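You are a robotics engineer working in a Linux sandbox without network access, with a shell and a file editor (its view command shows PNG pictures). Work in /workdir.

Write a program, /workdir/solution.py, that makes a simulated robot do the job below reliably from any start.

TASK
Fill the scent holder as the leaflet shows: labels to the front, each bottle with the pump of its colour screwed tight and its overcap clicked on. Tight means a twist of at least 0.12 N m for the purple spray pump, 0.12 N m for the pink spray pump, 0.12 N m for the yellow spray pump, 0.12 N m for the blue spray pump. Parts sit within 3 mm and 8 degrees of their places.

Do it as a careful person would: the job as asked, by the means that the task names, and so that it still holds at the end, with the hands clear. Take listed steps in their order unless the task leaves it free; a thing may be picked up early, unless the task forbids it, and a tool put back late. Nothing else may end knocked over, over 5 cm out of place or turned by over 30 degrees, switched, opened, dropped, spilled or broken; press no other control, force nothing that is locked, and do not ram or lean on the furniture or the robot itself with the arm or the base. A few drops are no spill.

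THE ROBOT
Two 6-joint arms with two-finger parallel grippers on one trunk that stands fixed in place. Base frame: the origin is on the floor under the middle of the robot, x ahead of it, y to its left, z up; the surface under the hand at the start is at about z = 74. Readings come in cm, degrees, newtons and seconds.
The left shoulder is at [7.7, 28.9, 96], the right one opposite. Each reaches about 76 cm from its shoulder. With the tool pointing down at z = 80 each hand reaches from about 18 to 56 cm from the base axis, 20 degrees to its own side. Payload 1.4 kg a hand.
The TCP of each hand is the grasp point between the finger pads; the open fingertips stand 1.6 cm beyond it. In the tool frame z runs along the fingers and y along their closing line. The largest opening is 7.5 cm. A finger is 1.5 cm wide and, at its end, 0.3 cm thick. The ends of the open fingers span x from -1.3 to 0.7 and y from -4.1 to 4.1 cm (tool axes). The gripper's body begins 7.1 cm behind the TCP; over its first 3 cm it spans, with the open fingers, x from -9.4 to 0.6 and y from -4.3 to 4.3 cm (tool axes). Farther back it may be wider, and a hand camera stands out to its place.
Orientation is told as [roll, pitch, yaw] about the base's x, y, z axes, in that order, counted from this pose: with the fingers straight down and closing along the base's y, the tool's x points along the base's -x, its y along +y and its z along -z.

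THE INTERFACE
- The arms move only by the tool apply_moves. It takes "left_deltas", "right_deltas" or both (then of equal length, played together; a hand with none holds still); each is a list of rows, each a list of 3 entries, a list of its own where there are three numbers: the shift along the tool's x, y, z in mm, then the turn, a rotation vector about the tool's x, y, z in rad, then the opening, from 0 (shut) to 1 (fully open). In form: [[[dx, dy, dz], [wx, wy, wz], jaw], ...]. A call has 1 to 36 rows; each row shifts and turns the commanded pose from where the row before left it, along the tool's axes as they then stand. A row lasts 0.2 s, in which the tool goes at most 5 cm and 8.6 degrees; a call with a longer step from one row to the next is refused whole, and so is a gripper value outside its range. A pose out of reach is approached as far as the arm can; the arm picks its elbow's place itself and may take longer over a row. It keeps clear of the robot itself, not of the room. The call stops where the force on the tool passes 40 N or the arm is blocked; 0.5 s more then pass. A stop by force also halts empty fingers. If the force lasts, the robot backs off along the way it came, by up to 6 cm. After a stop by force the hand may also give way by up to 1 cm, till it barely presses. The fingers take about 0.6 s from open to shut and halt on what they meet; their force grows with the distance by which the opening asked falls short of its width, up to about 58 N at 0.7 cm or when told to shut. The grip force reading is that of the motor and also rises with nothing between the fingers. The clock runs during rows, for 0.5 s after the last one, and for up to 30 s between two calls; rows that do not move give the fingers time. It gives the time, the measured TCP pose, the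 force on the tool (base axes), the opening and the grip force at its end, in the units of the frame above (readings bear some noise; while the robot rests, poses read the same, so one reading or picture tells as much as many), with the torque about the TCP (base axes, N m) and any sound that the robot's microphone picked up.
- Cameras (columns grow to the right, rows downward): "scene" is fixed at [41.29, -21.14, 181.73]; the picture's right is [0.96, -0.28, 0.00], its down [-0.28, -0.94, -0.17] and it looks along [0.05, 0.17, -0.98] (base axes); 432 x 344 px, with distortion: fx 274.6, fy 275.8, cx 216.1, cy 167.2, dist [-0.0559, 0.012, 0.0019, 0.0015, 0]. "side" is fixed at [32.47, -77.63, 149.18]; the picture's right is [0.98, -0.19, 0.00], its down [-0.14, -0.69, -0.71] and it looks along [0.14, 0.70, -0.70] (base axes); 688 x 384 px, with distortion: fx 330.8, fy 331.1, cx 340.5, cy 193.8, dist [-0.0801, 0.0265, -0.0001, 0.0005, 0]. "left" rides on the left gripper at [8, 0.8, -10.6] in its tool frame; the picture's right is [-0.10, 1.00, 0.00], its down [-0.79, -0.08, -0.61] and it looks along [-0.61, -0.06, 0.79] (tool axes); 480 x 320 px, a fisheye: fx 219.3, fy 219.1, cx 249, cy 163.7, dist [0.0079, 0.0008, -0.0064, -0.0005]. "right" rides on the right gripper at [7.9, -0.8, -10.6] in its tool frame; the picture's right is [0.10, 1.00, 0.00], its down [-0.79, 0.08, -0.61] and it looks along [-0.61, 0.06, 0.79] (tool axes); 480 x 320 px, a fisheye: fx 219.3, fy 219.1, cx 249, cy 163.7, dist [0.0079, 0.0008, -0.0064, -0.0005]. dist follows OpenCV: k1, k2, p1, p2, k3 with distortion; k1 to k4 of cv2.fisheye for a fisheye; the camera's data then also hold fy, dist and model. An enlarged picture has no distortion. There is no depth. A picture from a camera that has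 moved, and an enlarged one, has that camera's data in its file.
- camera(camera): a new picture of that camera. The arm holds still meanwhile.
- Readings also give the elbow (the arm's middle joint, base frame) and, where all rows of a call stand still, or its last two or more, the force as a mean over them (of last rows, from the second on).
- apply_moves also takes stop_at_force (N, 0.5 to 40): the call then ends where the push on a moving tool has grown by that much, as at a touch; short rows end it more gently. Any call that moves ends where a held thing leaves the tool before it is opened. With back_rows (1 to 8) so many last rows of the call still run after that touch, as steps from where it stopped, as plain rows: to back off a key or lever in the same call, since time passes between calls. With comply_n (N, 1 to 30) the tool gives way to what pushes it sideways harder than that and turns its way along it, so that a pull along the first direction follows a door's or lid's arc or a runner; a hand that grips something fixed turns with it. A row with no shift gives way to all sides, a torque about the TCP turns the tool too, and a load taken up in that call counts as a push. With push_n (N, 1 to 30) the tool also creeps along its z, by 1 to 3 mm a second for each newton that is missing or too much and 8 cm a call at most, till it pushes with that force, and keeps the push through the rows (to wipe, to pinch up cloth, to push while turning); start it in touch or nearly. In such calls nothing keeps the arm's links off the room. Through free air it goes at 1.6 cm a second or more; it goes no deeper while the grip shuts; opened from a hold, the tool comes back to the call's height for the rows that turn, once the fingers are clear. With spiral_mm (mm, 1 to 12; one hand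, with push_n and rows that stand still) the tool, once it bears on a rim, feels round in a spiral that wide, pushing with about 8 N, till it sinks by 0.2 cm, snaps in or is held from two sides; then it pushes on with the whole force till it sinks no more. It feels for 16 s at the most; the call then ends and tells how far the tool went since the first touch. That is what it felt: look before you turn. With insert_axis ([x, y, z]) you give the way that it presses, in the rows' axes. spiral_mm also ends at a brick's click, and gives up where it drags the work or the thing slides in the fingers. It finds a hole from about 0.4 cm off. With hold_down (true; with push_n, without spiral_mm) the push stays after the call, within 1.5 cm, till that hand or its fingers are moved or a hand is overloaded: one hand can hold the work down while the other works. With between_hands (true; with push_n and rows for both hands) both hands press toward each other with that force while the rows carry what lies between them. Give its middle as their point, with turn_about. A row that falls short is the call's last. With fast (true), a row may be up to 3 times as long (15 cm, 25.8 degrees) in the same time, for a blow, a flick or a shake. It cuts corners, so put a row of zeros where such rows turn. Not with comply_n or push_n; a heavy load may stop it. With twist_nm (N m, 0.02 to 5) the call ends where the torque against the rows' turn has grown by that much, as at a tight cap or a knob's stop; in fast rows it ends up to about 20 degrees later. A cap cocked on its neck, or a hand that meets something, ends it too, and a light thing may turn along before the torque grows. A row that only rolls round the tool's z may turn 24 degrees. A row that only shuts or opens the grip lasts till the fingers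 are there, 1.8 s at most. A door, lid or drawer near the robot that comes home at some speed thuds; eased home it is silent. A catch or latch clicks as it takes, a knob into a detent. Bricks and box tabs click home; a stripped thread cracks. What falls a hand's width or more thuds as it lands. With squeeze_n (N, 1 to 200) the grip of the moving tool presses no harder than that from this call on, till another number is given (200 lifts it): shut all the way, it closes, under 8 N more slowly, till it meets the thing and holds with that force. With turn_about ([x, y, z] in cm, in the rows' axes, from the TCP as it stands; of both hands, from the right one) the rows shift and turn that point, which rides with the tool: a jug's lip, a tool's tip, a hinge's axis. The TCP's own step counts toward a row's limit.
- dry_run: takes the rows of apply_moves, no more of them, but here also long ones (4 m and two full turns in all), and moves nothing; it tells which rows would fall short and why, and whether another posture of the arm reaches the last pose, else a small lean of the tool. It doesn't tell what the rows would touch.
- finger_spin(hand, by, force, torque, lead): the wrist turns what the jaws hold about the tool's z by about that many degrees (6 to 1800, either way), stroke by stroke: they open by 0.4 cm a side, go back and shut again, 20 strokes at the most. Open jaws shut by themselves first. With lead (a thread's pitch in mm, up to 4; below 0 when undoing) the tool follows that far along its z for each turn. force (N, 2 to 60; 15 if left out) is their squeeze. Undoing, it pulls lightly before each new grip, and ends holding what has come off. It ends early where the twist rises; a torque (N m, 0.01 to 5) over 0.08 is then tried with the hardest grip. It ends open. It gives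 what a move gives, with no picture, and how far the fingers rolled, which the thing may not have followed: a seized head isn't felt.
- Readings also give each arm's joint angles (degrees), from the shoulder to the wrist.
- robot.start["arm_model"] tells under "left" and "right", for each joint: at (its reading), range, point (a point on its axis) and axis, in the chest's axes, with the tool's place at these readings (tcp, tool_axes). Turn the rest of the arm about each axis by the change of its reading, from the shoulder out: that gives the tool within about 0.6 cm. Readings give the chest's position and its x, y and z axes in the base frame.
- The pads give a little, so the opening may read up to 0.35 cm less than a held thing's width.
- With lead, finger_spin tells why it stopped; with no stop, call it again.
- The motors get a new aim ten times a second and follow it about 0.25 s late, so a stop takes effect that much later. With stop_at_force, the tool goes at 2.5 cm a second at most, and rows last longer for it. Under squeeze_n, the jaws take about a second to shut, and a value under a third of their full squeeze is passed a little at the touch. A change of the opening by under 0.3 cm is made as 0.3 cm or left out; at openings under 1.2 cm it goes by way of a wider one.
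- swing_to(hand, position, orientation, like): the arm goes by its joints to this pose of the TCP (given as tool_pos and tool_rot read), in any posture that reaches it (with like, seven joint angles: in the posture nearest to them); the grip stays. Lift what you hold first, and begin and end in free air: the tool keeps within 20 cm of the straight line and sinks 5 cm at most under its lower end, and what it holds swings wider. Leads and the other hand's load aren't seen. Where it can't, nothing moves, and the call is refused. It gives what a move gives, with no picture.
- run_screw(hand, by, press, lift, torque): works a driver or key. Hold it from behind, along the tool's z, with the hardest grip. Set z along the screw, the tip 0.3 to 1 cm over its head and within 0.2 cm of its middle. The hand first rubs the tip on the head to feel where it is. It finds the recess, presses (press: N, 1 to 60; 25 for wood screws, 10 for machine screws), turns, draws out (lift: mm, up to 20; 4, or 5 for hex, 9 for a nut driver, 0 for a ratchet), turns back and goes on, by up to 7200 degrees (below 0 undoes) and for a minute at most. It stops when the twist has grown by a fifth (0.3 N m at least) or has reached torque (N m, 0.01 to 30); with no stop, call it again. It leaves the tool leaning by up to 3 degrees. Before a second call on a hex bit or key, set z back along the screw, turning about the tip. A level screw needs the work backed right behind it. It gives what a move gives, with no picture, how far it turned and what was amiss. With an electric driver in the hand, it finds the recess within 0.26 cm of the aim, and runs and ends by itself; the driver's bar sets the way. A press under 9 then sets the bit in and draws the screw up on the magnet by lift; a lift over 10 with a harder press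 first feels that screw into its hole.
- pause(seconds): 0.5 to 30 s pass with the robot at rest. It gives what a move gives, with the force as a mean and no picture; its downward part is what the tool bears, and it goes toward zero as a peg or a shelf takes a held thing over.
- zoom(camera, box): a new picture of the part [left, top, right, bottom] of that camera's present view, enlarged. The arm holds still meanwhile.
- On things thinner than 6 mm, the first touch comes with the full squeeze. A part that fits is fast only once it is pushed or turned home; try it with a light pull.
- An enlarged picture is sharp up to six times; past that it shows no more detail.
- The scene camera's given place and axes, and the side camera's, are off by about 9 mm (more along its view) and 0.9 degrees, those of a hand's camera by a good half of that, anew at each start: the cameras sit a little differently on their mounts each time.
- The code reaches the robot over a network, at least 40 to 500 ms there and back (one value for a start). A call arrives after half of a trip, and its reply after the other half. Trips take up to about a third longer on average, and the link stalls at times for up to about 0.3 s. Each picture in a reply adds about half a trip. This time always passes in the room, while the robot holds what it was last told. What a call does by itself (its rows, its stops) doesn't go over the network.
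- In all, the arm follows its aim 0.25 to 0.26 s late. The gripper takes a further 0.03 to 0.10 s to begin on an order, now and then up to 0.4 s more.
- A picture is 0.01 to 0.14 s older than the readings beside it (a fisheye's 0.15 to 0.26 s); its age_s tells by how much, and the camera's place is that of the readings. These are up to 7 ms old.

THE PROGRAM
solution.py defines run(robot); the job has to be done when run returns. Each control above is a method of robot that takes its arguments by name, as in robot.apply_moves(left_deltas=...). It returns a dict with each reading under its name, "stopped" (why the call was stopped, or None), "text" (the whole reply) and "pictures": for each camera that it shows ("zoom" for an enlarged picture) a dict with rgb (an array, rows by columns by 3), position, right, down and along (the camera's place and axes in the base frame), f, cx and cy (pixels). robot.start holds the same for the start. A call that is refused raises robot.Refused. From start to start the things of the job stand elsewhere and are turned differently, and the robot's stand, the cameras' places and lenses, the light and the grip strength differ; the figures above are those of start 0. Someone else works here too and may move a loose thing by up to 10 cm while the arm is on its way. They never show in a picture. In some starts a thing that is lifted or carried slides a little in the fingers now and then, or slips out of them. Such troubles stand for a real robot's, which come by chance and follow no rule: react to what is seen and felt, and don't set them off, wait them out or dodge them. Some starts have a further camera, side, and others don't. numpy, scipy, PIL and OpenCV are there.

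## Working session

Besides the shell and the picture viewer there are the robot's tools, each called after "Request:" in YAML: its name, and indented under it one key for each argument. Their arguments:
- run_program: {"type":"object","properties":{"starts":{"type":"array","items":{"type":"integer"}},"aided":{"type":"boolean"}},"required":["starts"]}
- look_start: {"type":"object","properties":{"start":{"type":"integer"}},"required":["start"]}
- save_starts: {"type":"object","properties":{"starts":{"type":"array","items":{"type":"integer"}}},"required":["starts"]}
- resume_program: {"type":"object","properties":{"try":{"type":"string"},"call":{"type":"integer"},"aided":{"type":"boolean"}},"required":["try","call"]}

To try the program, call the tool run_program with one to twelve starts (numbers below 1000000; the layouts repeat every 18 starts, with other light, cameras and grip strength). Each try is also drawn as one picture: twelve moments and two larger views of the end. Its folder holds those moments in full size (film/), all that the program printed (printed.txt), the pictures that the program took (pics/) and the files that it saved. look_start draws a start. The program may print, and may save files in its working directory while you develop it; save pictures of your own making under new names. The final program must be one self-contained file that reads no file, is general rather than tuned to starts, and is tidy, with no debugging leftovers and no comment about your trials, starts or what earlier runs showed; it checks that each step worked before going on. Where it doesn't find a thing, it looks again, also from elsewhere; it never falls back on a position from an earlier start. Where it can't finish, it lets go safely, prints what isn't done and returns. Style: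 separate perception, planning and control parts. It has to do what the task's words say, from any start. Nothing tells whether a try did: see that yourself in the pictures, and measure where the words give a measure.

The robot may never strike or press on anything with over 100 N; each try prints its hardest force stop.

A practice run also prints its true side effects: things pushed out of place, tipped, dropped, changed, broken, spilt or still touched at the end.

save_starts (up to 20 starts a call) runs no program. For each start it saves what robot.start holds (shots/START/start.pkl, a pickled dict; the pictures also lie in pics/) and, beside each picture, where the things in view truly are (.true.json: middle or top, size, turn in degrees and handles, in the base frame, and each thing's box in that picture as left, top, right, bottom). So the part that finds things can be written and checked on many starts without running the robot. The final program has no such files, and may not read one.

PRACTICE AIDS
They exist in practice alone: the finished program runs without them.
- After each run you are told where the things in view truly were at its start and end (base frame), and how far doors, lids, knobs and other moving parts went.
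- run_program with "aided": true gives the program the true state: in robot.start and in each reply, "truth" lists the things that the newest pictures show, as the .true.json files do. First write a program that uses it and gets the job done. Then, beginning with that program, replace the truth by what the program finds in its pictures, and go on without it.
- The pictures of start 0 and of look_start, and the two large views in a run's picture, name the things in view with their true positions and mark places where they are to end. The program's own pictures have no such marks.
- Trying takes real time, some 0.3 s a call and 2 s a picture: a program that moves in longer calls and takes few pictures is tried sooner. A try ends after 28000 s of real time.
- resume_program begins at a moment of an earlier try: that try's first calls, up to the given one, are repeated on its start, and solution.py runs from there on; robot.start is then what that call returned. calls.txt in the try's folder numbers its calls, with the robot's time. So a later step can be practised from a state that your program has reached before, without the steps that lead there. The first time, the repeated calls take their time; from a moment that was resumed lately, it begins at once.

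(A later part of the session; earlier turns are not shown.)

```bash
cd /workdir/dev && cat src/5_job*
```

```text
# ======================================================================================
# The job
# ======================================================================================

def outline_box(thing, margin):
    """The corners of a box round the thing."""
    points = apply(thing.pose, np.vstack([solid.points for solid in thing.shape]))
    return corners(*zip(points.min(0) - margin, points.max(0) + margin))


class Job:
    # Offsets, along and across the camera's view, at which a fit is tried.
    SEARCH = np.array([(0, 0), (0.13, 0), (-0.13, 0), (0, 0), (0.26, 0), (-0.26, 0), (0.06, 0.1),
                       (0.06, -0.1), (-0.12, 0.1), (-0.12, -0.1), (0.38, 0), (-0.38, 0)])
    TURNING_SQUEEZE, HARDEST_SQUEEZE, TIGHT, MOST_TURNS = 31, 43, 0.17, 4
    ROUNDS, ATTEMPTS = 4, 6

    def __init__(self, robot):
        self.calibration = Calibration(robot.start)
        self.cameras = Cameras(robot, self.calibration)
        self.scene = Scene()
        self.planner = Planner(self.scene, self.calibration.models)
        self.arms = {hand: Arm(robot, hand, self.calibration.models[hand]) for hand in HANDS}
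        self.busy = self.arms["left"]
        self.parked = set()
        self.held = self.grip = self.in_hand = None
        self.mishaps = 0

    # ---- moving about

    def travel(self, arm, goal):
        """Takes the hand through free air, with the other arm out of the way."""
        for other in self.arms.values():
            if other is not arm:
                self.park(other)
        self.parked.discard(arm.hand)
        self.go(arm, goal)

    def spheres(self, arm):
        load = [load_spheres(self.held.kind, self.in_hand)] if self.held else []
        return np.vstack([hand_spheres(round(arm.width, 1)), *load])

    def go(self, arm, goal):
        self.busy = arm
        arm.regain_aim()
        before = arm.q
        arm.follow(self.planner.route(arm.hand, arm.tool, goal, self.spheres(arm), [self.held]))
        arm.learn(before, arm.sense)

    def park(self, arm):
        if arm.hand not in self.parked:
            self.go(arm, PARKED[arm.hand])
            self.parked.add(arm.hand)

    def withdraw(self, arm):
        """Rises straight up until hand and load are clear of all things."""
        for _ in range(7):
            above = shift(z=2) @ arm.tool
            room = gaps(arm.tool[None], self.spheres(arm), self.scene.bodies(self.held)).min()
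            if room > 2 or np.isinf(self.planner.strain(arm.hand, above, 1)[0]):
                break
            arm.move(above, 1.0)

    # ---- looking

    def look(self, arm, points):
        """A close-up of these points, and the fingers as they stand in it."""
        picture = self.cameras.close_up(arm.hand, arm.camera, points)
        return picture, Body(arm.fingers.shape, arm.model.tool(picture.joints))

    def view(self, points, **options):
        """Takes the nearer hand's camera to where it sees these points well."""
        arm = self.arms["left" if points[:, 1].mean() > 0 else "right"]
        self.travel(arm, self.planner.viewpoint(arm.hand, points, **options))
        return arm

    def sweep(self, upset=False):
        """Searches picture after picture for what is missing, and pauses after each."""
        for name in self.calibration.given:
            for arm in self.arms.values():
                self.park(arm)
            picture = self.cameras.overview(name)
            if upset and name == "scene":
                self.scene.review(picture, self.scene.loose(), upset=True)
            self.scene.survey(picture, upset=upset)
            yield
        for y, x in itertools.product((38, 13, -13, -38), (38, 58)):
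            arm = self.view(corners((x - 6, x + 6), (y - 8, y + 8), [TABLE + 2]), lean=15, range_=38)
            self.scene.survey(self.cameras.overview(arm.hand), [arm.fingers], upset)
            yield

    def look_around(self, arm, thing, goal):
        """Makes sure that nothing has been moved into the way down to this tool pose."""
        near = [other for other in self.scene.loose() if other not in (self.held, self.scene.stand)
                and np.linalg.norm(other.middle - goal[:3, 3]) < 24]
        self.scene.review(self.cameras.overview(arm.hand), near, [arm.fingers])
        room = gaps(goal[None], self.spheres(arm), self.scene.bodies(thing), floor=0).min()
        if room < -0.4:
            raise Setback(f"something is in the way of the {thing}")

    def sight_holder(self, name, picture, others):
        holder = self.scene.holder
        near = around(holder.pose, 4.5, range(-9, 10, 3))
        found = search(picture, holder.shape, near, (2, 2, 1.5, 3, 3, 4), others)
        if found.score > 0.3:
            found = fit(picture, Body(holder.shape, found.pose), (2, 2, 2, 4, 4, 4), others, 0.4)
        if found.score < 0.65:
            raise Setback("the holder does not show well")
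        self.calibration.add(name, picture, found)
        return found.pose

    def sight_fingers(self, arm):
        for opening in (4.5, FULL_OPENING):
            arm.set_jaw(opening)
            arm.send([arm.aim] * 2)
            shape = finger_shape(round(arm.width, 2), 3)
            picture, fingers = self.look(arm, apply(arm.tool, corners((-2, 2), (-5, 5), (-1, 2))))
            tries = [fit(picture, Body(shape, fingers.pose @ shift(x, y)), [0.6] * 6, (), 0.6,
                         fingers.pose) for x in (-0.5, 0, 0.5) for y in (-0.5, 0, 0.5)]
            found = max(tries, key=lambda result: result.score)
            if found.score > 0.3:
                self.calibration.add(arm.hand, picture, found, of_holder=False)

    def update_calibration(self):
        """Solves anew; what the scene camera found moves with that camera."""
        old = self.calibration.camera("scene")
        self.calibration.solve()
        new = self.calibration.camera("scene")
        for thing in self.scene.things:
            if thing.pose is not None:
                line_of_sight = new[:3, :3] @ apply(inverse(old), thing.middle)
                seen = new[:3, 3] + line_of_sight * (thing.middle[2] - new[2, 3]) / line_of_sight[2]
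                thing.pose = shift(*seen - thing.middle) @ thing.pose
        self.scene.holder.pose = self.calibration.holder

    def calibrate(self):
        """Looks at the holder from many postures to learn where the hands truly are."""
        scene, holder = self.scene, self.scene.holder
        self.calibration.holder = standing(*holder.pose[:2, 3], yaw_of(holder.pose))
        picture = self.cameras.close_up("scene", self.calibration.camera("scene"),
                                        outline_box(holder, 3))
        with suppress(*TROUBLE):
            self.sight_holder("scene", picture, scene.bodies(holder))
        plates = np.zeros((len(POCKETS), len(COLOURS)))
        for arm, side in zip(self.arms.values(), (1, -1)):
            views = [(0, 15, 36, 0), (40, 10, 32, 4), (30, 45, 30, -5), (0, 50, 34, 0),
                     (-35, 35, 28, 5), (-30, 0, 27, 0), (5, 25, 24, -4)]
            for k, (aside, lean, range_, y) in enumerate(views):
                target = apply(holder.pose, corners((-3, 3), side * y + np.arange(-8, 9, 4), [2]))
                with suppress(*TROUBLE):
                    self.travel(arm, self.planner.viewpoint(arm.hand, target, side * aside, lean,
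                                                            range_, [holder]))
                    picture, fingers = self.look(arm, outline_box(holder, 3 if k < 2 else 1))
                    others = [*scene.bodies(holder), fingers]
                    plates += read_plates(picture, self.sight_holder(arm.hand, picture, others),
                                          others)
                order = tuple(COLOURS[best] for best in plates.argmax(1))
                if len(set(order)) == len(order) and plates.max(1).min() > 0.5:
                    holder.plates = order
                if k == 0:
                    self.sight_fingers(arm)
                if k in (0, 2, len(views) - 1):
                    self.update_calibration()
        if not holder.plates:
            raise Setback("the holder's name plates cannot be read")

    def locate(self, arm, thing, leeway=2.0):
        """Finds a loose thing near where it is thought to be, from where the hand is now."""
        picture, fingers = self.look(arm, outline_box(thing, 0.7 * leeway + 0.3))
        in_stand = thing.kind == "pump" and not is_lying(thing.pose)
        others = [*self.scene.bodies(thing, self.scene.stand if in_stand else None), fingers]
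        spread = Scene.NEAR_BY if lean_of(thing.pose) < 5 else Scene.ASKEW
        turned = leeway > 1 and (thing.kind == "bottle" or is_lying(thing.pose))
        poses = around(thing.pose, leeway, range(-45, 45, 9) if turned else [0])
        found = search(picture, thing.shape, poses, spread, others)
        if found.score < 0.8:
            start = thing.pose if found.pose is None else found.pose
            better = track(picture, Body(thing.shape, start), spread, others)
            found = better if better.score > max(found.score, 0.75) else found
        if found.score < 0.5:
            raise Setback(f"the {thing} is not where it was")
        thing.pose = found.pose
        if thing.kind == "bottle":
            thing.note_label(picture, others)
        elif is_lying(thing.pose):
            thing.pose = levelled(thing.pose)

    def inspect(self, thing):
        """Looks at a loose thing from near by; a bottle from more sides till its label shows."""
        for aside in (0, 45, -45):
            arm = self.view(outline_box(thing, -0.7), aside=aside, but=[thing])
            height, upright = thing.pose[2, 3], lean_of(thing.pose) < 5
            self.locate(arm, thing)
            if upright:
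                thing.pose = standing(*thing.pose[:2, 3], yaw_of(thing.pose), height)
            if thing.kind != "bottle" or thing.label_known or is_lying(thing.pose):
                break

    def spot_mounted(self, arm, thing):
        """Tells whether a pump or cap is seen upright on its bottle, and takes note of it."""
        thing.pose = self.scene.goal(thing) @ shift(z=0.6 * ENGAGED[thing.kind])
        with suppress(*TROUBLE):
            height = self.sight_stack(arm, thing.colour, thing)[1]
            thing.placed = bool(height < self.scene.seat_height(thing) + ENGAGED[thing.kind])
            return True
        thing.pose = None
        return False

    def spot(self, thing, point):
        """Looks for a lost thing round a point, however it may rest there."""
        goal = self.scene.goal(thing)
        at_goal = np.linalg.norm((point - goal[:3, 3])[:2]) < 5
        box = point + corners((-4, 4), (-4, 4), (-1, 3))
        thing.pose, thing.label_odds = None, np.zeros(4)
        arm = self.view(box, lean=35 if at_goal else 15, range_=28)
        if at_goal and thing.kind != "bottle" and self.spot_mounted(arm, thing):
            return True
        picture, fingers = self.look(arm, point + corners((-7, 7), (-7, 7), (-2, 4)))
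        steps = np.arange(-4.5, 4.6, 0.4)
        sets = self.scene.possible_poses(thing, True, point[0] + steps, point[1] + steps)
        if at_goal:
            sets.insert(0, around(goal, 1.5, heights=(0, 0.7, 1.4)))
        found = self.scene.seek(picture, thing, sets, [fingers], rummage, Scene.NEAR_BY)
        if found.score < 0.55:
            return False
        thing.pose = found.pose
        off = inverse(goal) @ found.pose
        thing.placed = bool(thing.kind == "bottle" and np.linalg.norm(off[:2, 3]) < 1.2
                            and lean_of(off) < 6 and off[2, 3] < 0.8)
        return True

    def find(self, thing):
        """Looks for a lost thing: on the table, in its place, and where it was last."""
        leads = [apply(self.scene.goal(thing), (0, 0, 2))]
        if thing.pose is not None:
            leads.append(np.r_[thing.middle[:2], TABLE + 3])
        thing.pose, thing.placed = None, False
        for _ in self.sweep(upset=True):
            if thing.pose is not None:
                leads.insert(0, thing.middle)
            while leads:
                if self.spot(thing, leads.pop(0)):
                    return
        raise Setback(f"the {thing} cannot be found")

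    def sight_stack(self, arm, colour, top=None):
        """The pose of a seated bottle as seen from here, and the height of its topmost part."""
        bottle, pump, cap = parts = self.scene.parts(colour)
        picture, fingers = self.look(arm, apply(bottle.pose, corners((-2.6, 2.6), (-2.6, 2.6), (2, 13.5))))
        mounted = parts[:parts.index(top or bottle) + 1]
        heights = [apply(inverse(bottle.pose), part.pose[:3, 3])[2] for part in mounted]
        others = [*self.scene.bodies(*mounted), fingers]

        def stack(count):
            return sum((raised(part.shape, height)
                        for part, height in zip(mounted[:count], heights)), ())

        found = track(picture, Body(stack(3), bottle.pose), (0.5, 0.5, 0.4, 0.6, 0.6, 3), others,
                      bottle.pose)
        if top is not None and not top.done:
            heights[-1], score = height_on_axis(
                picture, top.shape, found.pose, self.scene.seat_height(top) + np.arange(0, 1.5, 0.28),
                [*others, Body(stack(-1), found.pose)])
            if score < 0.55:
                raise Setback(f"the {top} is not in its place")
            top.pose = bottle.pose @ shift(z=heights[-1])
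            found = fit(picture, Body(stack(3), found.pose), (0.5, 0.5, 0.4, 0.4, 0.4, 3), others, 0.2)
        if found.score < 0.45:
            raise Setback(f"the {bottle} is not in its pocket")
        return found.pose, heights[-1]

    def sight_axis(self, arm, colour, top, height):
        """An upright pose on the bottle's axis, this high above its foot."""
        return shift(*apply(self.sight_stack(arm, colour, top)[0], (0, 0, height)))

    def check_hold(self, arm):
        """Measures how the held thing sits in the fingers."""
        thing = self.held
        thing.pose = arm.tool @ self.in_hand
        if arm.width < 0.6:
            raise Setback(f"the {thing} has slipped out of the fingers")
        shape = pump_shape(thing.colour, tube=True) if thing.kind == "pump" else thing.shape
        if thing.kind == "bottle":
            ratio = (arm.width + 0.03) / HOLDS["bottle"].width
            shape = squeezed(shape, self.in_hand[1, :3], ratio if 0.9 < ratio < 1 else 1)
        for leeway in (1, 4):
            picture, fingers = self.look(arm, outline_box(Body(shape, thing.pose), leeway - 0.5))
            found = fit_held(picture, Body(shape, fingers.pose @ self.grip), fingers.pose,
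                             [fingers, *self.scene.bodies(thing)], leeway)
            if found.score > 0.6:
                break
        if found.score < 0.45:
            raise Setback(f"the {thing} does not sit in the fingers as it should")
        self.in_hand, thing.pose = inverse(fingers.pose) @ found.pose, found.pose
< truncated lines 297-341 >
...yaw(arm.hand, thing, spot, self.in_hand)
        self.travel(arm, self.holding(spot, 5))
        self.check_hold(arm)
        self.look_around(arm, thing, self.holding(spot))
        middle = apply(self.in_hand, thing.shape[0].middle)
        arm.move(self.holding(spot, 1.6))
        arm.settle(self.holding(spot, 1.3), middle, 0.2, height=0.5)
        arm.sink(self.holding(spot, -1), middle, lag=0.7)
        place = apply(arm.tool, middle) - apply(spot, thing.shape[0].middle)
        self.release(arm)
        thing.pose = shift(*place[:2]) @ spot

    def put_away(self, arm):
        """Lowers whatever is held to the table by feel, and lets go."""
        tool = self.planner.drop_off(arm.hand, self.held, np.clip(180 - lean_of(arm.tool), 10, 35))
        self.travel(arm, shift(z=10) @ tool)
        arm.sink(tool, FINGERTIP)
        self.release(arm)

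    def feed(self, arm, sight, depth, point=(0, 0, 0), radius=0.0, ahead=0.0, within=0.04,
             onward=0.0):
        """Lowers the held thing past an edge; where it catches, it is lifted and tried again.

        `sight` measures the pose at which the thing is level with that edge. With `onward`,
        the thing must then go down freely to that depth.
        """
        along = arm.camera[:2, 2] / np.linalg.norm(arm.camera[:2, 2])
        offsets = (self.SEARCH * within / 0.04 + [ahead, 0]) @ [along, along[::-1] * [-1, 1]]
        gate = sight()
        for offset in offsets:
            lead = apply(self.in_hand, point)
            if arm.height(self.holding(gate), lead) < 0.25:
                arm.hoist(self.holding(gate, 0.35), lead)
            arm.settle(shift(*offset) @ self.holding(gate, 0.5), lead, 0.22, 4, 0.6)
            gate = sight()
            lead = apply(self.in_hand, point)
            if arm.height(self.holding(gate), lead) > -0.3:
                arm.line_up(shift(*offset) @ self.holding(gate), lead, radius, within)
            if arm.plunge(self.holding(gate, -depth), lead) < depth - 0.38:
                if not onward or arm.sink(shift(*offset) @ self.holding(gate, -onward), lead) < 0.5:
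                    return offset
                arm.rise(0.8 - arm.height(self.holding(gate), lead))
        raise Setback(f"the {self.held} does not go in")

    # ---- bottles

    def sight_pocket(self, arm, thing):
        """The bottle's goal as the hand's camera sees the holder from here."""
        self.check_hold(arm)
        holder, goal = self.scene.holder, self.scene.goal(thing)
        picture, fingers = self.look(arm, apply(goal, corners((-9, 9), (-4, 4), (0, 3))))
        found = track(picture, Body(holder.shape, holder.pose), (0.6, 0.6, 0.5, 0.7, 0.7, 1.5),
                      [*self.scene.bodies(holder), fingers], shift(*goal[:3, 3]))
        if found.score < 0.4:
            raise Setback("the holder is not where it was")
        return found.pose @ inverse(holder.pose) @ goal

    def seat(self, arm, bottle):
        """Lowers the held bottle into its pocket."""
        goal, rim = self.scene.goal(bottle), HOLDER_HEIGHT - POCKET_FLOOR
        self.travel(arm, self.holding(goal, rim + 4))
        self.check_hold(arm)
        arm.move(self.holding(goal, rim + 1.3))
        goal = self.sight_pocket(arm, bottle)
        arm.settle(self.holding(goal, rim + 0.6), self.in_hand[:3, 3], 0.12, height=0.4)
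        self.feed(arm, lambda: self.sight_pocket(arm, bottle) @ shift(z=rim - BOTTLE_BEVEL), 0.6,
                  radius=3.0, ahead=-0.06)
        arm.sink(self.holding(goal, -0.1), self.in_hand[:3, 3], lag=0.8)
        self.release(arm)
        bottle.placed = True

    def check_seat(self, bottle):
        """Makes sure that the bottle stands on the floor of its pocket, its label to the front."""
        goal = bottle.pose = self.scene.goal(bottle)
        bottle.label_odds = np.array([2.0, 0, 0, 0])
        arm, box = self.busy, outline_box(bottle, -0.7)
        self.travel(arm, self.planner.viewpoint(
            arm.hand, box, -self.planner.bearing(arm.hand, goal[:3, 3]), 35, but=[bottle, self.scene.holder]))
        self.locate(arm, bottle, 1.0)
        off = inverse(goal) @ bottle.pose
        if np.linalg.norm(off[:3, 3]) > 1.2:
            raise Setback(f"the {bottle} does not stand right in its pocket")
        bottle.placed = bottle.done = bool(abs(yaw_of(off)) < 8)
        if bottle.done:
            bottle.pose, bottle.label_odds = goal, np.array([8.0, 0, 0, 0])

    # ---- pumps

    def insert(self, arm, pump):
        """Threads the pump's tube into the bottle and sets its collar on the thread."""
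        bottle = self.scene.bottles[pump.colour]
        mouth = bottle.pose @ shift(z=BOTTLE_HEIGHT)
        mouth = self.planner.best_yaw(arm.hand, pump, mouth, self.in_hand)

        def sight(height=0.0):
            self.check_hold(arm)
            return (self.sight_axis(arm, pump.colour, None, BOTTLE_HEIGHT + height)
                    @ pose(mouth[:3, :3]))

        self.travel(arm, self.holding(mouth, TUBE_LENGTH + 2))
        self.feed(arm, lambda: sight(TUBE_LENGTH), 0.7, (0, 0, -TUBE_LENGTH), within=0.11, onward=3.2)
        arm.sink(self.holding(sight(), 1.3), self.in_hand[:3, 3], step=0.6, lag=1.3)
        self.feed(arm, sight, BOTTLE_HEIGHT - THREAD_START + 0.2, ahead=0.17)
        self.release(arm)
        pump.pose, pump.placed = bottle.pose @ shift(z=THREAD_START), True

    def screw(self, pump):
        """Turns the collar stroke by stroke until it is down and the twist has clearly risen."""
        stroke = self.planner.stroke(pump)
        arm, hold = self.arms[stroke.hand], HOLDS["pump"]
        headings = np.linspace(stroke.first - 8, stroke.last, (stroke.first - stroke.last) // 25 + 2)
        feet = np.array([self.scene.bottles[pump.colour].pose[:3, 3]] * 2)
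        height = pump.pose[2, 3] - feet[0, 2]

        def sight(end):
            """Notes where the bottle is seen from one end of the stroke."""
            nonlocal height
            seen, height = self.sight_stack(arm, pump.colour, pump)
            feet[end] = apply(seen, (0, 0, height)) - height * UP
            if height > PUMP_SEAT + ENGAGED["pump"]:
                raise Setback(f"the {pump} is not on the thread")

        def at(heading, rise=0.0):
            share = (headings[0] - heading) / (headings[0] - headings[-1])
            return (shift(*feet[0] + share * (feet[1] - feet[0]) + (height + rise) * UP)
                    @ grasp_pose("pump", heading, stroke.lean))

        def swivel(first, last, step, rise=0.0):
            between = np.linspace(first, last, int(abs(last - first) / step) + 2)
            arm.follow(np.array([at(heading, rise) for heading in between[1:]]))

        arm.jaw = hold.opening
        self.travel(arm, at(stroke.first, hold.rise))
        sight(slice(None))
        arm.move(at(stroke.first, 2.5))
        arm.settle(at(stroke.first, 2.5), within=0.25, height=0.3)
        arm.move(at(stroke.first), 1.0)
        swivel(stroke.first, headings[0], 4)
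        free, squeeze, turned, stalls = [arm.twist], self.TURNING_SQUEEZE, 0, 0
        while turned < self.MOST_TURNS * 360:
            sight(0 if turned else slice(None))
            arm.settle(at(headings[0]), within=0.13)
            arm.set_jaw(0, squeeze)
            if abs(arm.width - hold.width + 0.15) > 0.45:
                raise Setback(f"the fingers miss the {pump}")
            twists, before = [], height
            for first, last in zip(headings, headings[1:]):
                swivel(first, last, 4, -0.1)
                twists.append(arm.twist)
                turned += first - last
                tight = len(twists) > 1 and min(twists[-2:]) - np.median(free) > self.TIGHT
                if tight:
                    break
            arm.set_jaw(hold.opening - 0.4)
            sight([] if tight else 1)
            stalls = stalls + 1 if tight else 0
            if tight and (height < PUMP_SEAT + 0.2 or stalls > 1 and turned > 700):
                arm.move(at(last, hold.rise), 1.0, 2.6)
                pump.pose, pump.done = self.scene.goal(pump), True
                return
            if height > PUMP_SEAT + 0.15:
                free += twists
            elif before < PUMP_SEAT + 0.08:
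                squeeze = min(squeeze + 6, self.HARDEST_SQUEEZE)
            start = arm.q
            swivel(last, headings[0], 7)
            arm.learn(start, arm.sense)
        raise Setback(f"the {pump} does not get tight")

    # ---- overcaps

    def cover(self, arm, cap):
        """Slips the cap over the pump's head and ferrule."""
        pump, head = self.scene.pumps[cap.colour], PUMP_HEIGHT - COLLAR_HEIGHT
        goal = self.planner.best_yaw(arm.hand, cap, self.scene.goal(cap), self.in_hand)

        def sight(height):
            self.check_hold(arm)
            return self.sight_axis(arm, cap.colour, pump, CAP_SEAT + height) @ pose(goal[:3, :3])

        self.travel(arm, self.holding(goal, head + 2.5))
        self.feed(arm, lambda: sight(head), 0.7, within=0.08)
        self.feed(arm, lambda: sight(FERRULE_HEIGHT), FERRULE_HEIGHT)
        self.release(arm)
        cap.pose, cap.placed = self.scene.goal(cap), True

    def click(self, cap):
        """Presses on the cap with the shut fingers until it snaps home."""
        def snapped():
            return any(arm.heard("snap", "click") for arm in self.arms.values())

        def sight():
            seen, height = self.sight_stack(arm, cap.colour, cap)
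            if height > CAP_SEAT + ENGAGED["cap"]:
                raise Setback(f"the {cap} sits too high on its pump")
            return apply(seen, (0, 0, height + CAP_HEIGHT))

        hand, tool = self.planner.pressing(cap, apply(cap.pose, (0, 0, CAP_HEIGHT)), self.busy.hand)
        arm = self.arms[hand]
        arm.jaw = HOLDS["cap"].opening
        self.travel(arm, shift(z=3) @ tool)
        tool = shift(*sight() - apply(tool, FINGERTIP)) @ tool
        if not snapped():
            arm.set_jaw(0, 10)
            arm.move(shift(z=1.0) @ tool, 1.0)
            arm.settle(shift(z=0.6) @ tool, FINGERTIP, 0.22)
            arm.line_up(tool, FINGERTIP, within=0.1)
            arm.plunge(shift(z=-1) @ tool, FINGERTIP, lag=0.7)
            arm.press(FINGERTIP, range(5, 36, 3), snapped)
            arm.rise(3)
            arm.set_jaw(HOLDS["cap"].opening)
            sight()
        cap.pose, cap.done = self.scene.goal(cap), snapped()

    # ---- the whole

    def prepare(self):
        """Finds all things and learns the arms' errors."""
        for hand, arm in self.arms.items():
            arm.swing(arm.model.joints(PARKED[hand])[0])
            self.parked.add(hand)
        for _ in self.sweep():
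            if not self.scene.missing():
                break
        if self.scene.holder.pose is None:
            raise Setback("the holder cannot be found")
        self.calibrate()

    def carry(self, thing, put_in_place):
        """Takes a thing to its place, or to the table if it needs another grip."""
        if not self.held:
            self.inspect(thing)
        direct = (thing.kind != "bottle" or thing.label_known) and not (self.held and self.mishaps > 1)
        plan = self.planner.transfer(thing, direct, self.held and (self.busy.hand, self.in_hand))
        arm = self.arms[plan.hand]
        if not self.held:
            self.pick(arm, thing, plan.grasp)
        if plan.final:
            put_in_place(arm, thing)
        else:
            self.set_down(arm, plan.goal)

    def free_hand(self, opening):
        """Gets the busy hand clear. What it holds it keeps, unless that may be stuck on a bottle."""
        arm = self.busy
        if self.held and arm.width < 0.6:
            self.held = None
        if self.held and self.held.kind in ENGAGED:
            off = apply(inverse(self.scene.goal(self.held)), apply(arm.tool, self.in_hand[:3, 3]))
            if np.linalg.norm(off[:2]) < 1.5 and off[2] < ENGAGED[self.held.kind] + 1.3:
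                self.release(arm)
        if not self.held and arm.width > 0.6 and arm.jaw == 0:
            arm.set_jaw(max(opening, min(arm.width + 1, FULL_OPENING)))
        self.withdraw(arm)

    def recover(self, thing):
        """Finds out how things stand after a setback."""
        self.busy.send([self.busy.aim] * 4)
        self.free_hand(HOLDS[thing.kind].opening)
        self.mishaps += 1
        if self.held and self.mishaps < 4:
            self.check_hold(self.busy)
            return
        if self.held:
            self.put_away(self.busy)
        self.find(thing)

    def install(self, thing):
        """Puts a thing in its place and makes it fast, with as many new starts as it takes."""
        put_in_place, make_fast = {"bottle": (self.seat, self.check_seat),
                                   "pump": (self.insert, self.screw),
                                   "cap": (self.cover, self.click)}[thing.kind]
        upset = thing.pose is None or bool(thing.troubles)
        for _ in range(self.ATTEMPTS):
            self.planner.variety = np.clip(len(thing.troubles) - 1, 0, 3)
            try:
                if upset:
                    self.recover(thing)
                if not thing.placed:
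                    for arm in self.arms.values():
                        arm.sounds.clear()
                    self.carry(thing, put_in_place)
                if thing.placed:
                    make_fast(thing)
                if thing.done:
                    return
                upset = False
            except TROUBLE as trouble:
                thing.troubles.append(str(trouble))
                upset = True
                if isinstance(trouble, Impasse) and not self.held:
                    break
        self.let_go()

    def let_go(self):
        """Puts down what is held, and takes both hands away."""
        with suppress(*TROUBLE):
            self.free_hand(0)
            if self.held:
                self.put_away(self.busy)
        for arm in self.arms.values():
            with suppress(*TROUBLE):
                self.park(arm)

    def work(self):
        """Bottles, pumps, caps. A thing that cannot be done now gets another turn later."""
        self.prepare()
        for step, _, colour in itertools.product(range(3), range(self.ROUNDS),
                                                 self.scene.holder.plates):
            *below, part = self.scene.parts(colour)[:step + 1]
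            if not self.held and not part.done and all(other.done for other in below):
                self.install(part)


def run(robot):
    job = Job(robot)
    try:
        job.work()
    except TROUBLE as trouble:
        print(f"Stopped: {trouble}.")
    job.let_go()
    undone = [part for colour in COLOURS for part in job.scene.parts(colour) if not part.done]
    for part in undone:
        print(f"Not done: the {part}" + (f" ({part.troubles[-1]})." if part.troubles else "."))
    if not undone:
        print("The holder is filled.")
```

```bash
cd /workdir/dev && sed -n 292,346p src/5_job.py; cat src/3_planning.py
```

```text
            if found.score > 0.6:
                break
        if found.score < 0.45:
            raise Setback(f"the {thing} does not sit in the fingers as it should")
        self.in_hand, thing.pose = inverse(fingers.pose) @ found.pose, found.pose
        change = to_twist(inverse(self.grip) @ self.in_hand)
        if np.linalg.norm(change[:3]) > 0.3 or np.linalg.norm(change[3:5]) > 0.05:
            self.grip = self.in_hand

    # ---- handling

    def pick(self, arm, thing, grasp):
        hold = HOLDS[thing.kind]
        arm.jaw = hold.opening
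        self.travel(arm, shift(z=hold.rise) @ thing.pose @ grasp)
        self.locate(arm, thing, 1.5)
        self.look_around(arm, thing, thing.pose @ grasp)
        arm.settle(shift(z=hold.rise - 0.5) @ thing.pose @ grasp, within=0.35, tries=2, height=0.3)
        arm.move(shift(z=hold.poise) @ thing.pose @ grasp, 0.6)
        self.locate(arm, thing, 1.0)
        arm.settle(shift(z=hold.poise) @ thing.pose @ grasp, within=0.25, height=0.5)
        arm.move(shift(z=0.4) @ thing.pose @ grasp, 0.4)
        arm.settle(thing.pose @ grasp, within=0.15)
        self.locate(arm, thing, 0.6)
        arm.settle(thing.pose @ grasp, within=0.15)
        arm.set_jaw(0, hold.squeeze)
        if abs(arm.width - hold.width + 0.15) > 0.45:
            raise Setback(f"the fingers miss the {thing}")
        off = to_twist(inverse(arm.tool) @ thing.pose @ grasp)
        self.in_hand = self.grip = from_twist(off * [1, 0, 1, 0, 1, 0]) @ inverse(grasp)
        self.held, self.mishaps = thing, 0
        arm.rise(hold.lift, 0.5, 2.2)
        self.check_hold(arm)

    def release(self, arm):
        thing, hold = self.held, HOLDS[self.held.kind]
        thing.pose = arm.tool @ self.in_hand
        self.held = None
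        arm.set_jaw(hold.opening)
        arm.rise(hold.rise, leg=3.6)

    def holding(self, T, height=0.0):
        """The tool pose that has the held thing this far above the pose T."""
        return shift(z=height) @ T @ inverse(self.in_hand)

    def set_down(self, arm, spot):
        """Puts the held thing on the table."""
        thing = self.held
        if thing.kind != "bottle":
            spot = self.planner.best_yaw(arm.hand, thing, spot, self.in_hand)
        self.travel(arm, self.holding(spot, 5))
        self.check_hold(arm)
        self.look_around(arm, thing, self.holding(spot))
        middle = apply(self.in_hand, thing.shape[0].middle)
        arm.move(self.holding(spot, 1.6))


# ======================================================================================
# Planning
# ======================================================================================

# How each kind is held: its width, the height of the grip on it, the opening on the way in,
# the squeeze (N), how far above the grip the fingers pause before they pass its widest part,
# how far the empty hand rises to be clear of it, and how far it is lifted.
Hold = namedtuple("Hold", "width height opening squeeze poise rise lift")
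HOLDS = {"bottle": Hold(2 * BOTTLE_HALF, 5.6, 6.4, 25, 4.0, 7.0, 7.0),
         "pump": Hold(2 * COLLAR_RADIUS, 1.2, 4.3, 20, 2.6, 5.5, 8.3),
         "cap": Hold(2 * CAP_RADIUS, 1.9, 5.2, 12, 3.0, 5.0, 4.5)}
LEANS = np.arange(-175, 181, 5)
PARKED = {hand: tool_pose((19, 50 * side, 97), 58 * side, 0) for hand, side in zip(HANDS, (1, -1))}

Transfer = namedtuple("Transfer", "hand grasp goal final")
Stroke = namedtuple("Stroke", "hand lean first last")


@lru_cache(64)
def hand_spheres(opening):
    """Rows of x, y, z and radius that cover the hand, with a margin, in the tool frame."""
    finger = [(0.6, 0.2, 1.6, 0.12), (-0.57, 0.2, 1.6, 0.12), (0.6, 0.4, 0.5, 0.3),
              (-1.4, 0.4, 0.5, 0.3), (0.6, 0.6, -0.6, 0.35), (-2.3, 0.6, -0.6, 0.35),
              (0.2, 0.9, -2.2, 0.8), (-1.8, 0.9, -2.2, 0.8), (-3.5, 0.9, -2.2, 0.8)]
    finger += [(x, 1.1, -4.2, 1.3) for x in (-0.3, -2.6, -4.9)]
    finger += [(x, 1.2, -6.4, 1.7) for x in (-0.6, -4.0, -7.4)]
    spheres = [(x, side * (opening / 2 + y), z, r) for x, y, z, r in finger for side in (1, -1)]
    spheres += [(x, y, -9.0, 2.6) for x in (-0.9, -4.4, -7.9) for y in (-3.2, 0, 3.2)]
    spheres += [(-4.4, 0, z, 5.5) for z in (-13, -17, -21, -25)]
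    spheres += [(3.0, 0, -12.5, 1.8), (5.6, 0, -12.0, 1.8), (8.6, 0, -11.4, 3.0)]
    return np.array(spheres)


def load_spheres(kind, in_hand):
    """Spheres that cover a held thing, in the tool frame."""
    rows = {"bottle": [(x, y, z, 0.9) for x, y, z in corners((-1.4, 1.4), (-1.4, 1.4), (0.8, 4, 7))]
            + [(0, 0, 9, 1.2)],
            "pump": [(0, 0, z, 0.4) for z in (-6.5, -4.5, -2.5)] + [(0, 0, 1, 1.4), (0, 0, 3, 1)],
            "cap": [(0, 0, 1, 1.4), (0, 0, 2, 1.4)]}[kind]
    rows = np.array(rows, float)
    return np.c_[apply(in_hand, rows[:, :3]), rows[:, 3]]


def gaps(poses, spheres, bodies, horizon=4.0, floor=TABLE):
    """The room that each sphere has at each tool pose, up to the horizon."""
    points = spheres[:, :3] @ poses[:, :3, :3].transpose(0, 2, 1) + poses[:, None, :3, 3]
    radii = np.tile(spheres[:, 3], len(poses))
    points = points.reshape(-1, 3)
    room = np.minimum(points[:, 2] - floor - radii, horizon)
    for body in bodies:
        for solid in body.shape:
            if solid.facing is None:
                offsets = points - apply(body.pose, solid.middle)
                near = np.einsum("ij,ij->i", offsets, offsets) < (solid.radius + radii + horizon) ** 2
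                gap = solid.gap(apply(inverse(body.pose), points[near])) - radii[near]
                room[near] = np.minimum(room[near], gap)
    return room.reshape(len(poses), -1)


def line(start, end, step=2.0):
    """Poses along the straight way, without the first."""
    spin = Rotation.from_matrix(end[:3, :3] @ start[:3, :3].T).as_rotvec()
    count = int(np.ceil(max(distance(start, end), 25 * np.linalg.norm(spin), 1e-6) / step))
    return np.array([pose(Rotation.from_rotvec(t * spin).as_matrix() @ start[:3, :3],
                          (1 - t) * start[:3, 3] + t * end[:3, 3])
                     for t in np.arange(1, count + 1) / count])


def grasp_pose(kind, heading, lean):
    """The tool's pose in the frame of the thing that it holds."""
    return tool_pose((0, 0, HOLDS[kind].height), heading, lean) @ shift(z=-PAD)


@lru_cache(None)
def grasp_table(kind):
    """Grasps by [sort, variant]; those of one sort hold the thing in the same way."""
    if kind == "bottle":
        return np.array([[grasp_pose(kind, heading, lean)]
                         for lean in LEANS for heading in range(0, 360, 90)])
    return np.array([[grasp_pose(kind, heading, lean) for heading in range(0, 360, 10)]
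                     for lean in LEANS])


class Planner:
    """Chooses hands, grasps, viewpoints and ways that the arms reach and that hit nothing."""

    def __init__(self, scene, models):
        self.scene, self.models = scene, models
        self.variety, self.random = 0.0, np.random.default_rng(0)

    def chance(self, shape=None):
        """A random cost, so that a plan that has failed is not chosen over and over."""
        return self.variety * self.random.random(shape)

    def bearing(self, hand, point):
        x, y = (point - self.models[hand].chain.points[0])[:2]
        return np.degrees(np.arctan2(y, x))

    def strain(self, hand, poses, least=5.0):
        """A cost that grows toward the joints' limits; inf where they are too near."""
        model = self.models[hand]
        low, high = model.chain.limits
        q = model.joints(poses)
        both = np.array([q, q + model.errors[:6]])
        room = np.degrees(np.minimum(both - low, high - both)).min(0)
        room[:, 2] = np.minimum(0.6 * (room[:, 2] - 8), 10 * model.chain.spare_reach(q))
        room = np.nan_to_num(room, nan=-1.0)
        cost = np.clip(1 - room / 25, 0, 1) ** 2 @ [1, 1, 2.5, 1.5, 1, 1]
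        return np.where(room.min(1) > least, cost, np.inf)

    def hand_cost(self, hand, poses, kind, bodies):
        """The cost of having the open hand at these poses, and of rising from them."""
        hold = HOLDS[kind]
        cost = self.strain(hand, poses)
        some = np.isfinite(cost)
        cost[some] += self.strain(hand, shift(z=hold.lift) @ poses[some]) if some.any() else 0
        for rise in (0, hold.rise / 2):
            some = np.isfinite(cost)
            if some.any():
                room = gaps(shift(z=rise) @ poses[some], hand_spheres(hold.opening), bodies, 1.0)
                crowding = 0.25 * ((1 - room) ** 2).sum(1)
                cost[some] += np.where(room.min(1) > 0, crowding, np.inf)
        leans_back, askew = poses[:, 2, 0] > 0.05, abs(poses[:, 2, 1])
        return cost + 0.7 * (1 + poses[:, 2, 2]) + 2.5 * leans_back + 12 * askew

    def unseen(self, hand, poses, marks, bodies):
        """The share of these marks that the bodies hide from the hand's camera at each pose."""
        eyes = (poses @ self.models[hand].mount)[:, :3, 3]
        return np.array([hidden(eye, marks, bodies).mean() for eye in eyes])

    def blindness(self, hand, poses, thing):
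        """The cost of what the neighbours in the holder hide from the camera at these poses."""
        height = HOLDER_HEIGHT if thing.kind == "bottle" else SHOULDER
        marks = apply(self.scene.goal(self.scene.bottles[thing.colour]),
                      corners((-2, 2), (-2, 2), [height]))
        bodies = [Body(other.shape, other.pose) for other in self.scene.things
                  if other.placed and other.colour != thing.colour]
        return 9 * np.maximum(self.unseen(hand, shift(z=1.5) @ poses, marks, bodies) - 0.25, 0)

    def grasp_costs(self, thing, placements):
        """Costs by [placement, hand, sort, variant], of grasps from above that close level."""
        table, placements = grasp_table(thing.kind), np.array(placements)
        upward = np.einsum("pi,svij->psvj", placements[:, 2, :3], table[..., :3, :3])
        askew = abs(upward[..., 1])
        p, s, v = np.nonzero((upward[..., 2] < -0.4) & (askew < askew.min((1, 2), keepdims=True) + 0.1))
        costs = np.full((len(placements), len(HANDS), *table.shape[:2]), np.inf)
        for k, hand in enumerate(HANDS):
            costs[p, k, s, v] = self.hand_cost(hand, placements[p] @ table[s, v], thing.kind,
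                                               self.scene.bodies(thing))
        return costs

    def first_costs(self, thing):
        """Costs by [hand, sort, variant] of taking the thing, in plain sight, from where it is."""
        costs, poses = self.grasp_costs(thing, [thing.pose])[0], thing.pose @ grasp_table(thing.kind)
        hold = HOLDS[thing.kind]
        marks = apply(thing.pose, lathe(*[(hold.width / 2, hold.height + z) for z in (-0.5, 1)],
                                        steps=8))
        for hand, cost in zip(HANDS, costs):
            some = np.isfinite(cost)
            cost[some] += 6 * self.unseen(hand, poses[some], marks, self.scene.bodies(thing))
        return costs + self.chance(costs.shape)

    def final_costs(self, thing):
        """Costs by [hand, sort] of putting the thing in its place."""
        goal = self.scene.goal(thing)
        costs, poses = self.grasp_costs(thing, [goal])[0], goal @ grasp_table(thing.kind)
        costs[:, poses[..., 2, 0] > 0.05] = np.inf
        for hand, cost in zip(HANDS, costs):
            some = np.isfinite(cost)
            cost[some] += self.blindness(hand, poses[some], thing)
        return costs.min(-1)

    def free_spots(self, thing, may_lie):
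        """Poses on the table, with room around, in which the thing may be set down."""
        spots, xs, ys = [], (32, 37, 42), np.arange(-30, 31, 6)
        square = thing.kind == "bottle"
        for rest, _ in RESTS[thing.kind][:2]:
            if not is_lying(rest):
                spots += list(grid(xs, ys, range(0, 360, 15) if square else [0], rest))
            elif may_lie:
                for roll in range(0, 360, 90) if square else [0]:
                    spots += list(grid(xs, ys, range(0, 360, 30 if square else 15),
                                       shift(z=0.3) @ rest @ turn("Z", roll)))
        if not spots:
            return []
        spots = np.array(spots)
        room = gaps(spots, load_spheres(thing.kind, np.eye(4)), self.scene.bodies(thing), floor=0)
        return list(spots[room.min(1) > 3.5])

    def transfer(self, thing, direct=True, held=None):
        """The next move of the thing: to its goal, or to a spot from which it gets there best.

        `held` names the hand and the thing's pose in it, if it is held already.
        """
        table, now = grasp_table(thing.kind), self.first_costs(thing)
        if held:
            likeness = np.einsum("svij,ji->sv", table[..., :3, :3], held[1][:3, :3]).max(1)
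            now[:] = np.inf
            now[HANDS.index(held[0]), likeness.argmax()] = 0
        first, last = now.min(-1), self.final_costs(thing)
        places, ways = [self.scene.goal(thing)], [last + (0 if direct else np.inf)]
        spots = []
        if (first + ways[0]).min() > 5:
            spots = self.free_spots(thing, bool(held) or thing.pose[2, 2] < 0.8)
        if spots:
            lies = np.array([is_lying(spot) for spot in spots])[:, None, None]
            costs = self.grasp_costs(thing, spots).min(-1) + 1.5 * lies + self.chance(lies.shape)
            if thing.kind == "bottle" and not thing.label_known:
                costs += 1 - np.array(spots)[:, :1, 1:2]
            finish = np.where(lies & (not direct and thing.kind == "bottle"), np.inf, last)
            by_spot = np.full(costs.shape, np.inf)
            for _ in range(3):
                onward = (costs + np.minimum(finish, by_spot.min(0))).min((1, 2), keepdims=True)
                by_spot = costs + onward + 2
            places, ways = places + spots, ways + list(by_spot)
        total = first + np.array(ways)
        if not np.isfinite(total.min()):
            raise Impasse(f"no hand can bring the {thing} to its place")
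        place, hand, sort = np.unravel_index(total.argmin(), total.shape)
        return Transfer(HANDS[hand], table[sort, now[hand, sort].argmin()], places[place], place == 0)

    def best_yaw(self, hand, thing, goal, in_hand):
        """The goal of a round thing, turned about its axis so that the hand is at ease."""
        goals = np.array([goal @ turn("Z", yaw) for yaw in range(0, 360, 5)])
        poses = goals @ inverse(in_hand)
        cost = (self.hand_cost(hand, poses, thing.kind, self.scene.bodies(thing))
                + self.chance(len(poses))
                + self.blindness(hand, poses, thing) * (goal[2, 3] > TABLE + SHOULDER))
        if not np.isfinite(cost.min()):
            raise Setback(f"the {hand} hand cannot place the {thing} as it holds it")
        return goals[cost.argmin()]

    def drop_off(self, hand, thing, lean):
        """A tool pose with the fingertips just over the table, where there is most room."""
        places = corners(np.arange(32, 60, 3), np.arange(-45, 46, 3), [TABLE + 2.6])
        poses = np.array([tool_pose(place, self.bearing(hand, place), lean) for place in places])
        bodies = self.scene.bodies(thing)
        cost = self.hand_cost(hand, poses, "bottle", bodies)
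        cost -= 0.3 * gaps(poses, np.zeros((1, 4)), bodies, 12.0, floor=0)[:, 0]
        if not np.isfinite(cost.min()):
            raise Setback(f"there is no room to put down the {thing}")
        return poses[cost.argmin()]

    def stroke(self, pump):
        """The hand, lean and headings that give the longest easy turn of a pump's collar."""
        headings = np.arange(180, -181, -5)
        bodies = self.scene.bodies(pump)
        options = []
        for hand, lean in itertools.product(HANDS, range(0, 46, 5)):
            poses = np.array([shift(*pump.pose[:3, 3]) @ grasp_pose("pump", heading, lean)
                              for heading in headings])
            easy = ((self.strain(hand, poses, 8) < 1.2)
                    & np.isfinite(self.strain(hand, shift(z=HOLDS["pump"].rise) @ poses, 2))
                    & (gaps(poses, hand_spheres(HOLDS["pump"].opening), bodies).min(1) > 0.25))
            changes = np.flatnonzero(np.diff(np.r_[0, easy, 0])).reshape(-1, 2)
            options += [Stroke(hand, lean, headings[a], headings[b - 1]) for a, b in changes]
        options = [option for option in options if option.first - option.last >= 30]
        if not options:
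            raise Impasse(f"no hand can turn the {pump}")
        return max(options, key=lambda option: min(option.first - option.last, 190)
                   - 0.8 * abs(option.lean - 15) - 40 * self.chance())

    def pressing(self, thing, top, busy):
        """The hand and tool pose with which to press on top of a thing; `busy` is near already."""
        options = corners(np.arange(-100, 101, 10), np.arange(5, 41, 5), [0])
        poses = np.array([tool_pose(top, heading, lean) @ shift(*-FINGERTIP)
                          for heading, lean, _ in options])
        room = gaps(poses, hand_spheres(0.0), self.scene.bodies(thing), 2.0).min(1)
        costs = np.array([self.strain(hand, poses, 8) + self.strain(hand, shift(z=3) @ poses)
                          + abs(options[:, 0] - self.bearing(hand, top)) / 90
                          + abs(options[:, 1] - 11) / 10 + (2 - room) + 0.6 * (hand != busy)
                          + self.chance(len(poses)) for hand in HANDS])
        if not np.isfinite(costs.min()):
            raise Impasse(f"no hand can press on the {thing}")
        hand, best = np.unravel_index(costs.argmin(), costs.shape)
        return HANDS[hand], poses[best]

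    def viewpoint(self, hand, points, aside=0, lean=25, range_=24, but=()):
        """A tool pose, near the one asked for, from which the camera sees these points well."""
        target = points.mean(0)
        bearing = self.bearing(hand, target)
        eye = self.models[hand].mount[:3, 3]
        options = corners(aside + np.arange(-60, 61, 15), np.arange(-30, 56, 10),
                          range_ + np.array([-3, 0, 4, 8, 14]))
        poses = np.array([tool_pose(target, bearing + a, b) @ shift(*-eye - d * np.array([-0.38, 0, 0.92]))
                          for a, b, d in options])
        cost = (self.strain(hand, poses, 8) + self.chance(len(poses))
                + (abs(options - [aside, lean, range_]) / [45, 35, 14]).sum(1))
        bodies = self.scene.bodies()
        cost[gaps(poses, hand_spheres(FULL_OPENING), bodies).min(1) < 3] = np.inf
        if not np.isfinite(cost.min()):
            raise Setback(f"the {hand} hand has no place to look from")
        for k in cost.argsort()[:40]:
            cost[k] += 4 * hidden(apply(poses[k], eye), points, self.scene.bodies(*but)).mean() - 10
        return poses[cost.argmin()]

    def arc(self, hand, start, end, lift, bow, extra_turn):
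        """A way round the shoulder that rises by `lift` and draws in by `bow` on its middle."""
        pivot = self.models[hand].chain.points[0] * [1, 1, 0]
        ends = np.array([start[:3, 3], end[:3, 3]]) - pivot
        polar = np.c_[np.hypot(*ends.T[:2]), np.arctan2(ends[:, 1], ends[:, 0]), ends[:, 2]]
        change = Rotation.from_matrix(end[:3, :3] @ start[:3, :3].T)
        yaw = wrap(2 * np.arctan2(*change.as_quat()[2:]), 2 * np.pi)
        tip = (Rotation.from_rotvec(-yaw * UP) * change).as_rotvec()
        yaw -= np.sign(yaw) * 2 * np.pi * extra_turn
        length = distance(start, end) + 2 * np.hypot(lift, bow) + 20 * np.hypot(yaw, np.linalg.norm(tip))
        s = np.linspace(0, np.pi, int(length / 2.5) + 3)[1:, None]
        t, bump = (1 - np.cos(s)) / 2, np.sin(s)
        radius, angle, z = (polar[0] + t * (polar[1] - polar[0]) + bump * [-bow, 0, lift]).T
        poses = np.tile(np.eye(4), (len(t), 1, 1))
        poses[:, :3, 3] = pivot + np.c_[radius * np.cos(angle), radius * np.sin(angle), z]
        poses[:, :3, :3] = (Rotation.from_rotvec(t * yaw * UP)
                            * Rotation.from_rotvec(t * tip)).as_matrix() @ start[:3, :3]
        return poses

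    def route(self, hand, start, end, spheres, but=()):
        """A way through free air, as low and as straight as keeps well clear of all things."""
        bodies = self.scene.bodies(*but)
        at_ends = gaps(np.array([start, end]), spheres, bodies)
        shapes = sorted(itertools.product((0, 2, 4, 7, 11, 16), (0, 4, 9, 15), (0, 1)),
                        key=lambda shape: shape[0] + 0.7 * shape[1] + 30 * shape[2])
        best, best_lack = None, 2.2
        for shape in shapes:
            path = self.arc(hand, start, end, *shape)
            if np.isfinite(self.strain(hand, path, 0.5)).all():
                away = [np.linalg.norm(path[:, :3, 3] - T[:3, 3], axis=1)[:, None] for T in (start, end)]
                wanted = np.minimum(3.0, np.minimum(*(room - 0.2 + 0.2 * far
                                                      for room, far in zip(at_ends, away))))
                room = gaps(path, spheres, bodies)
                lack = (wanted - room).max() + 5 * (room < np.minimum(wanted, 0.6) - 0.2).any()
                if lack < 0.1:
                    return path
                if lack < best_lack:
                    best, best_lack = path, lack
        if best is None:
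            raise Setback(f"the {hand} hand finds no free way")
        return best
```

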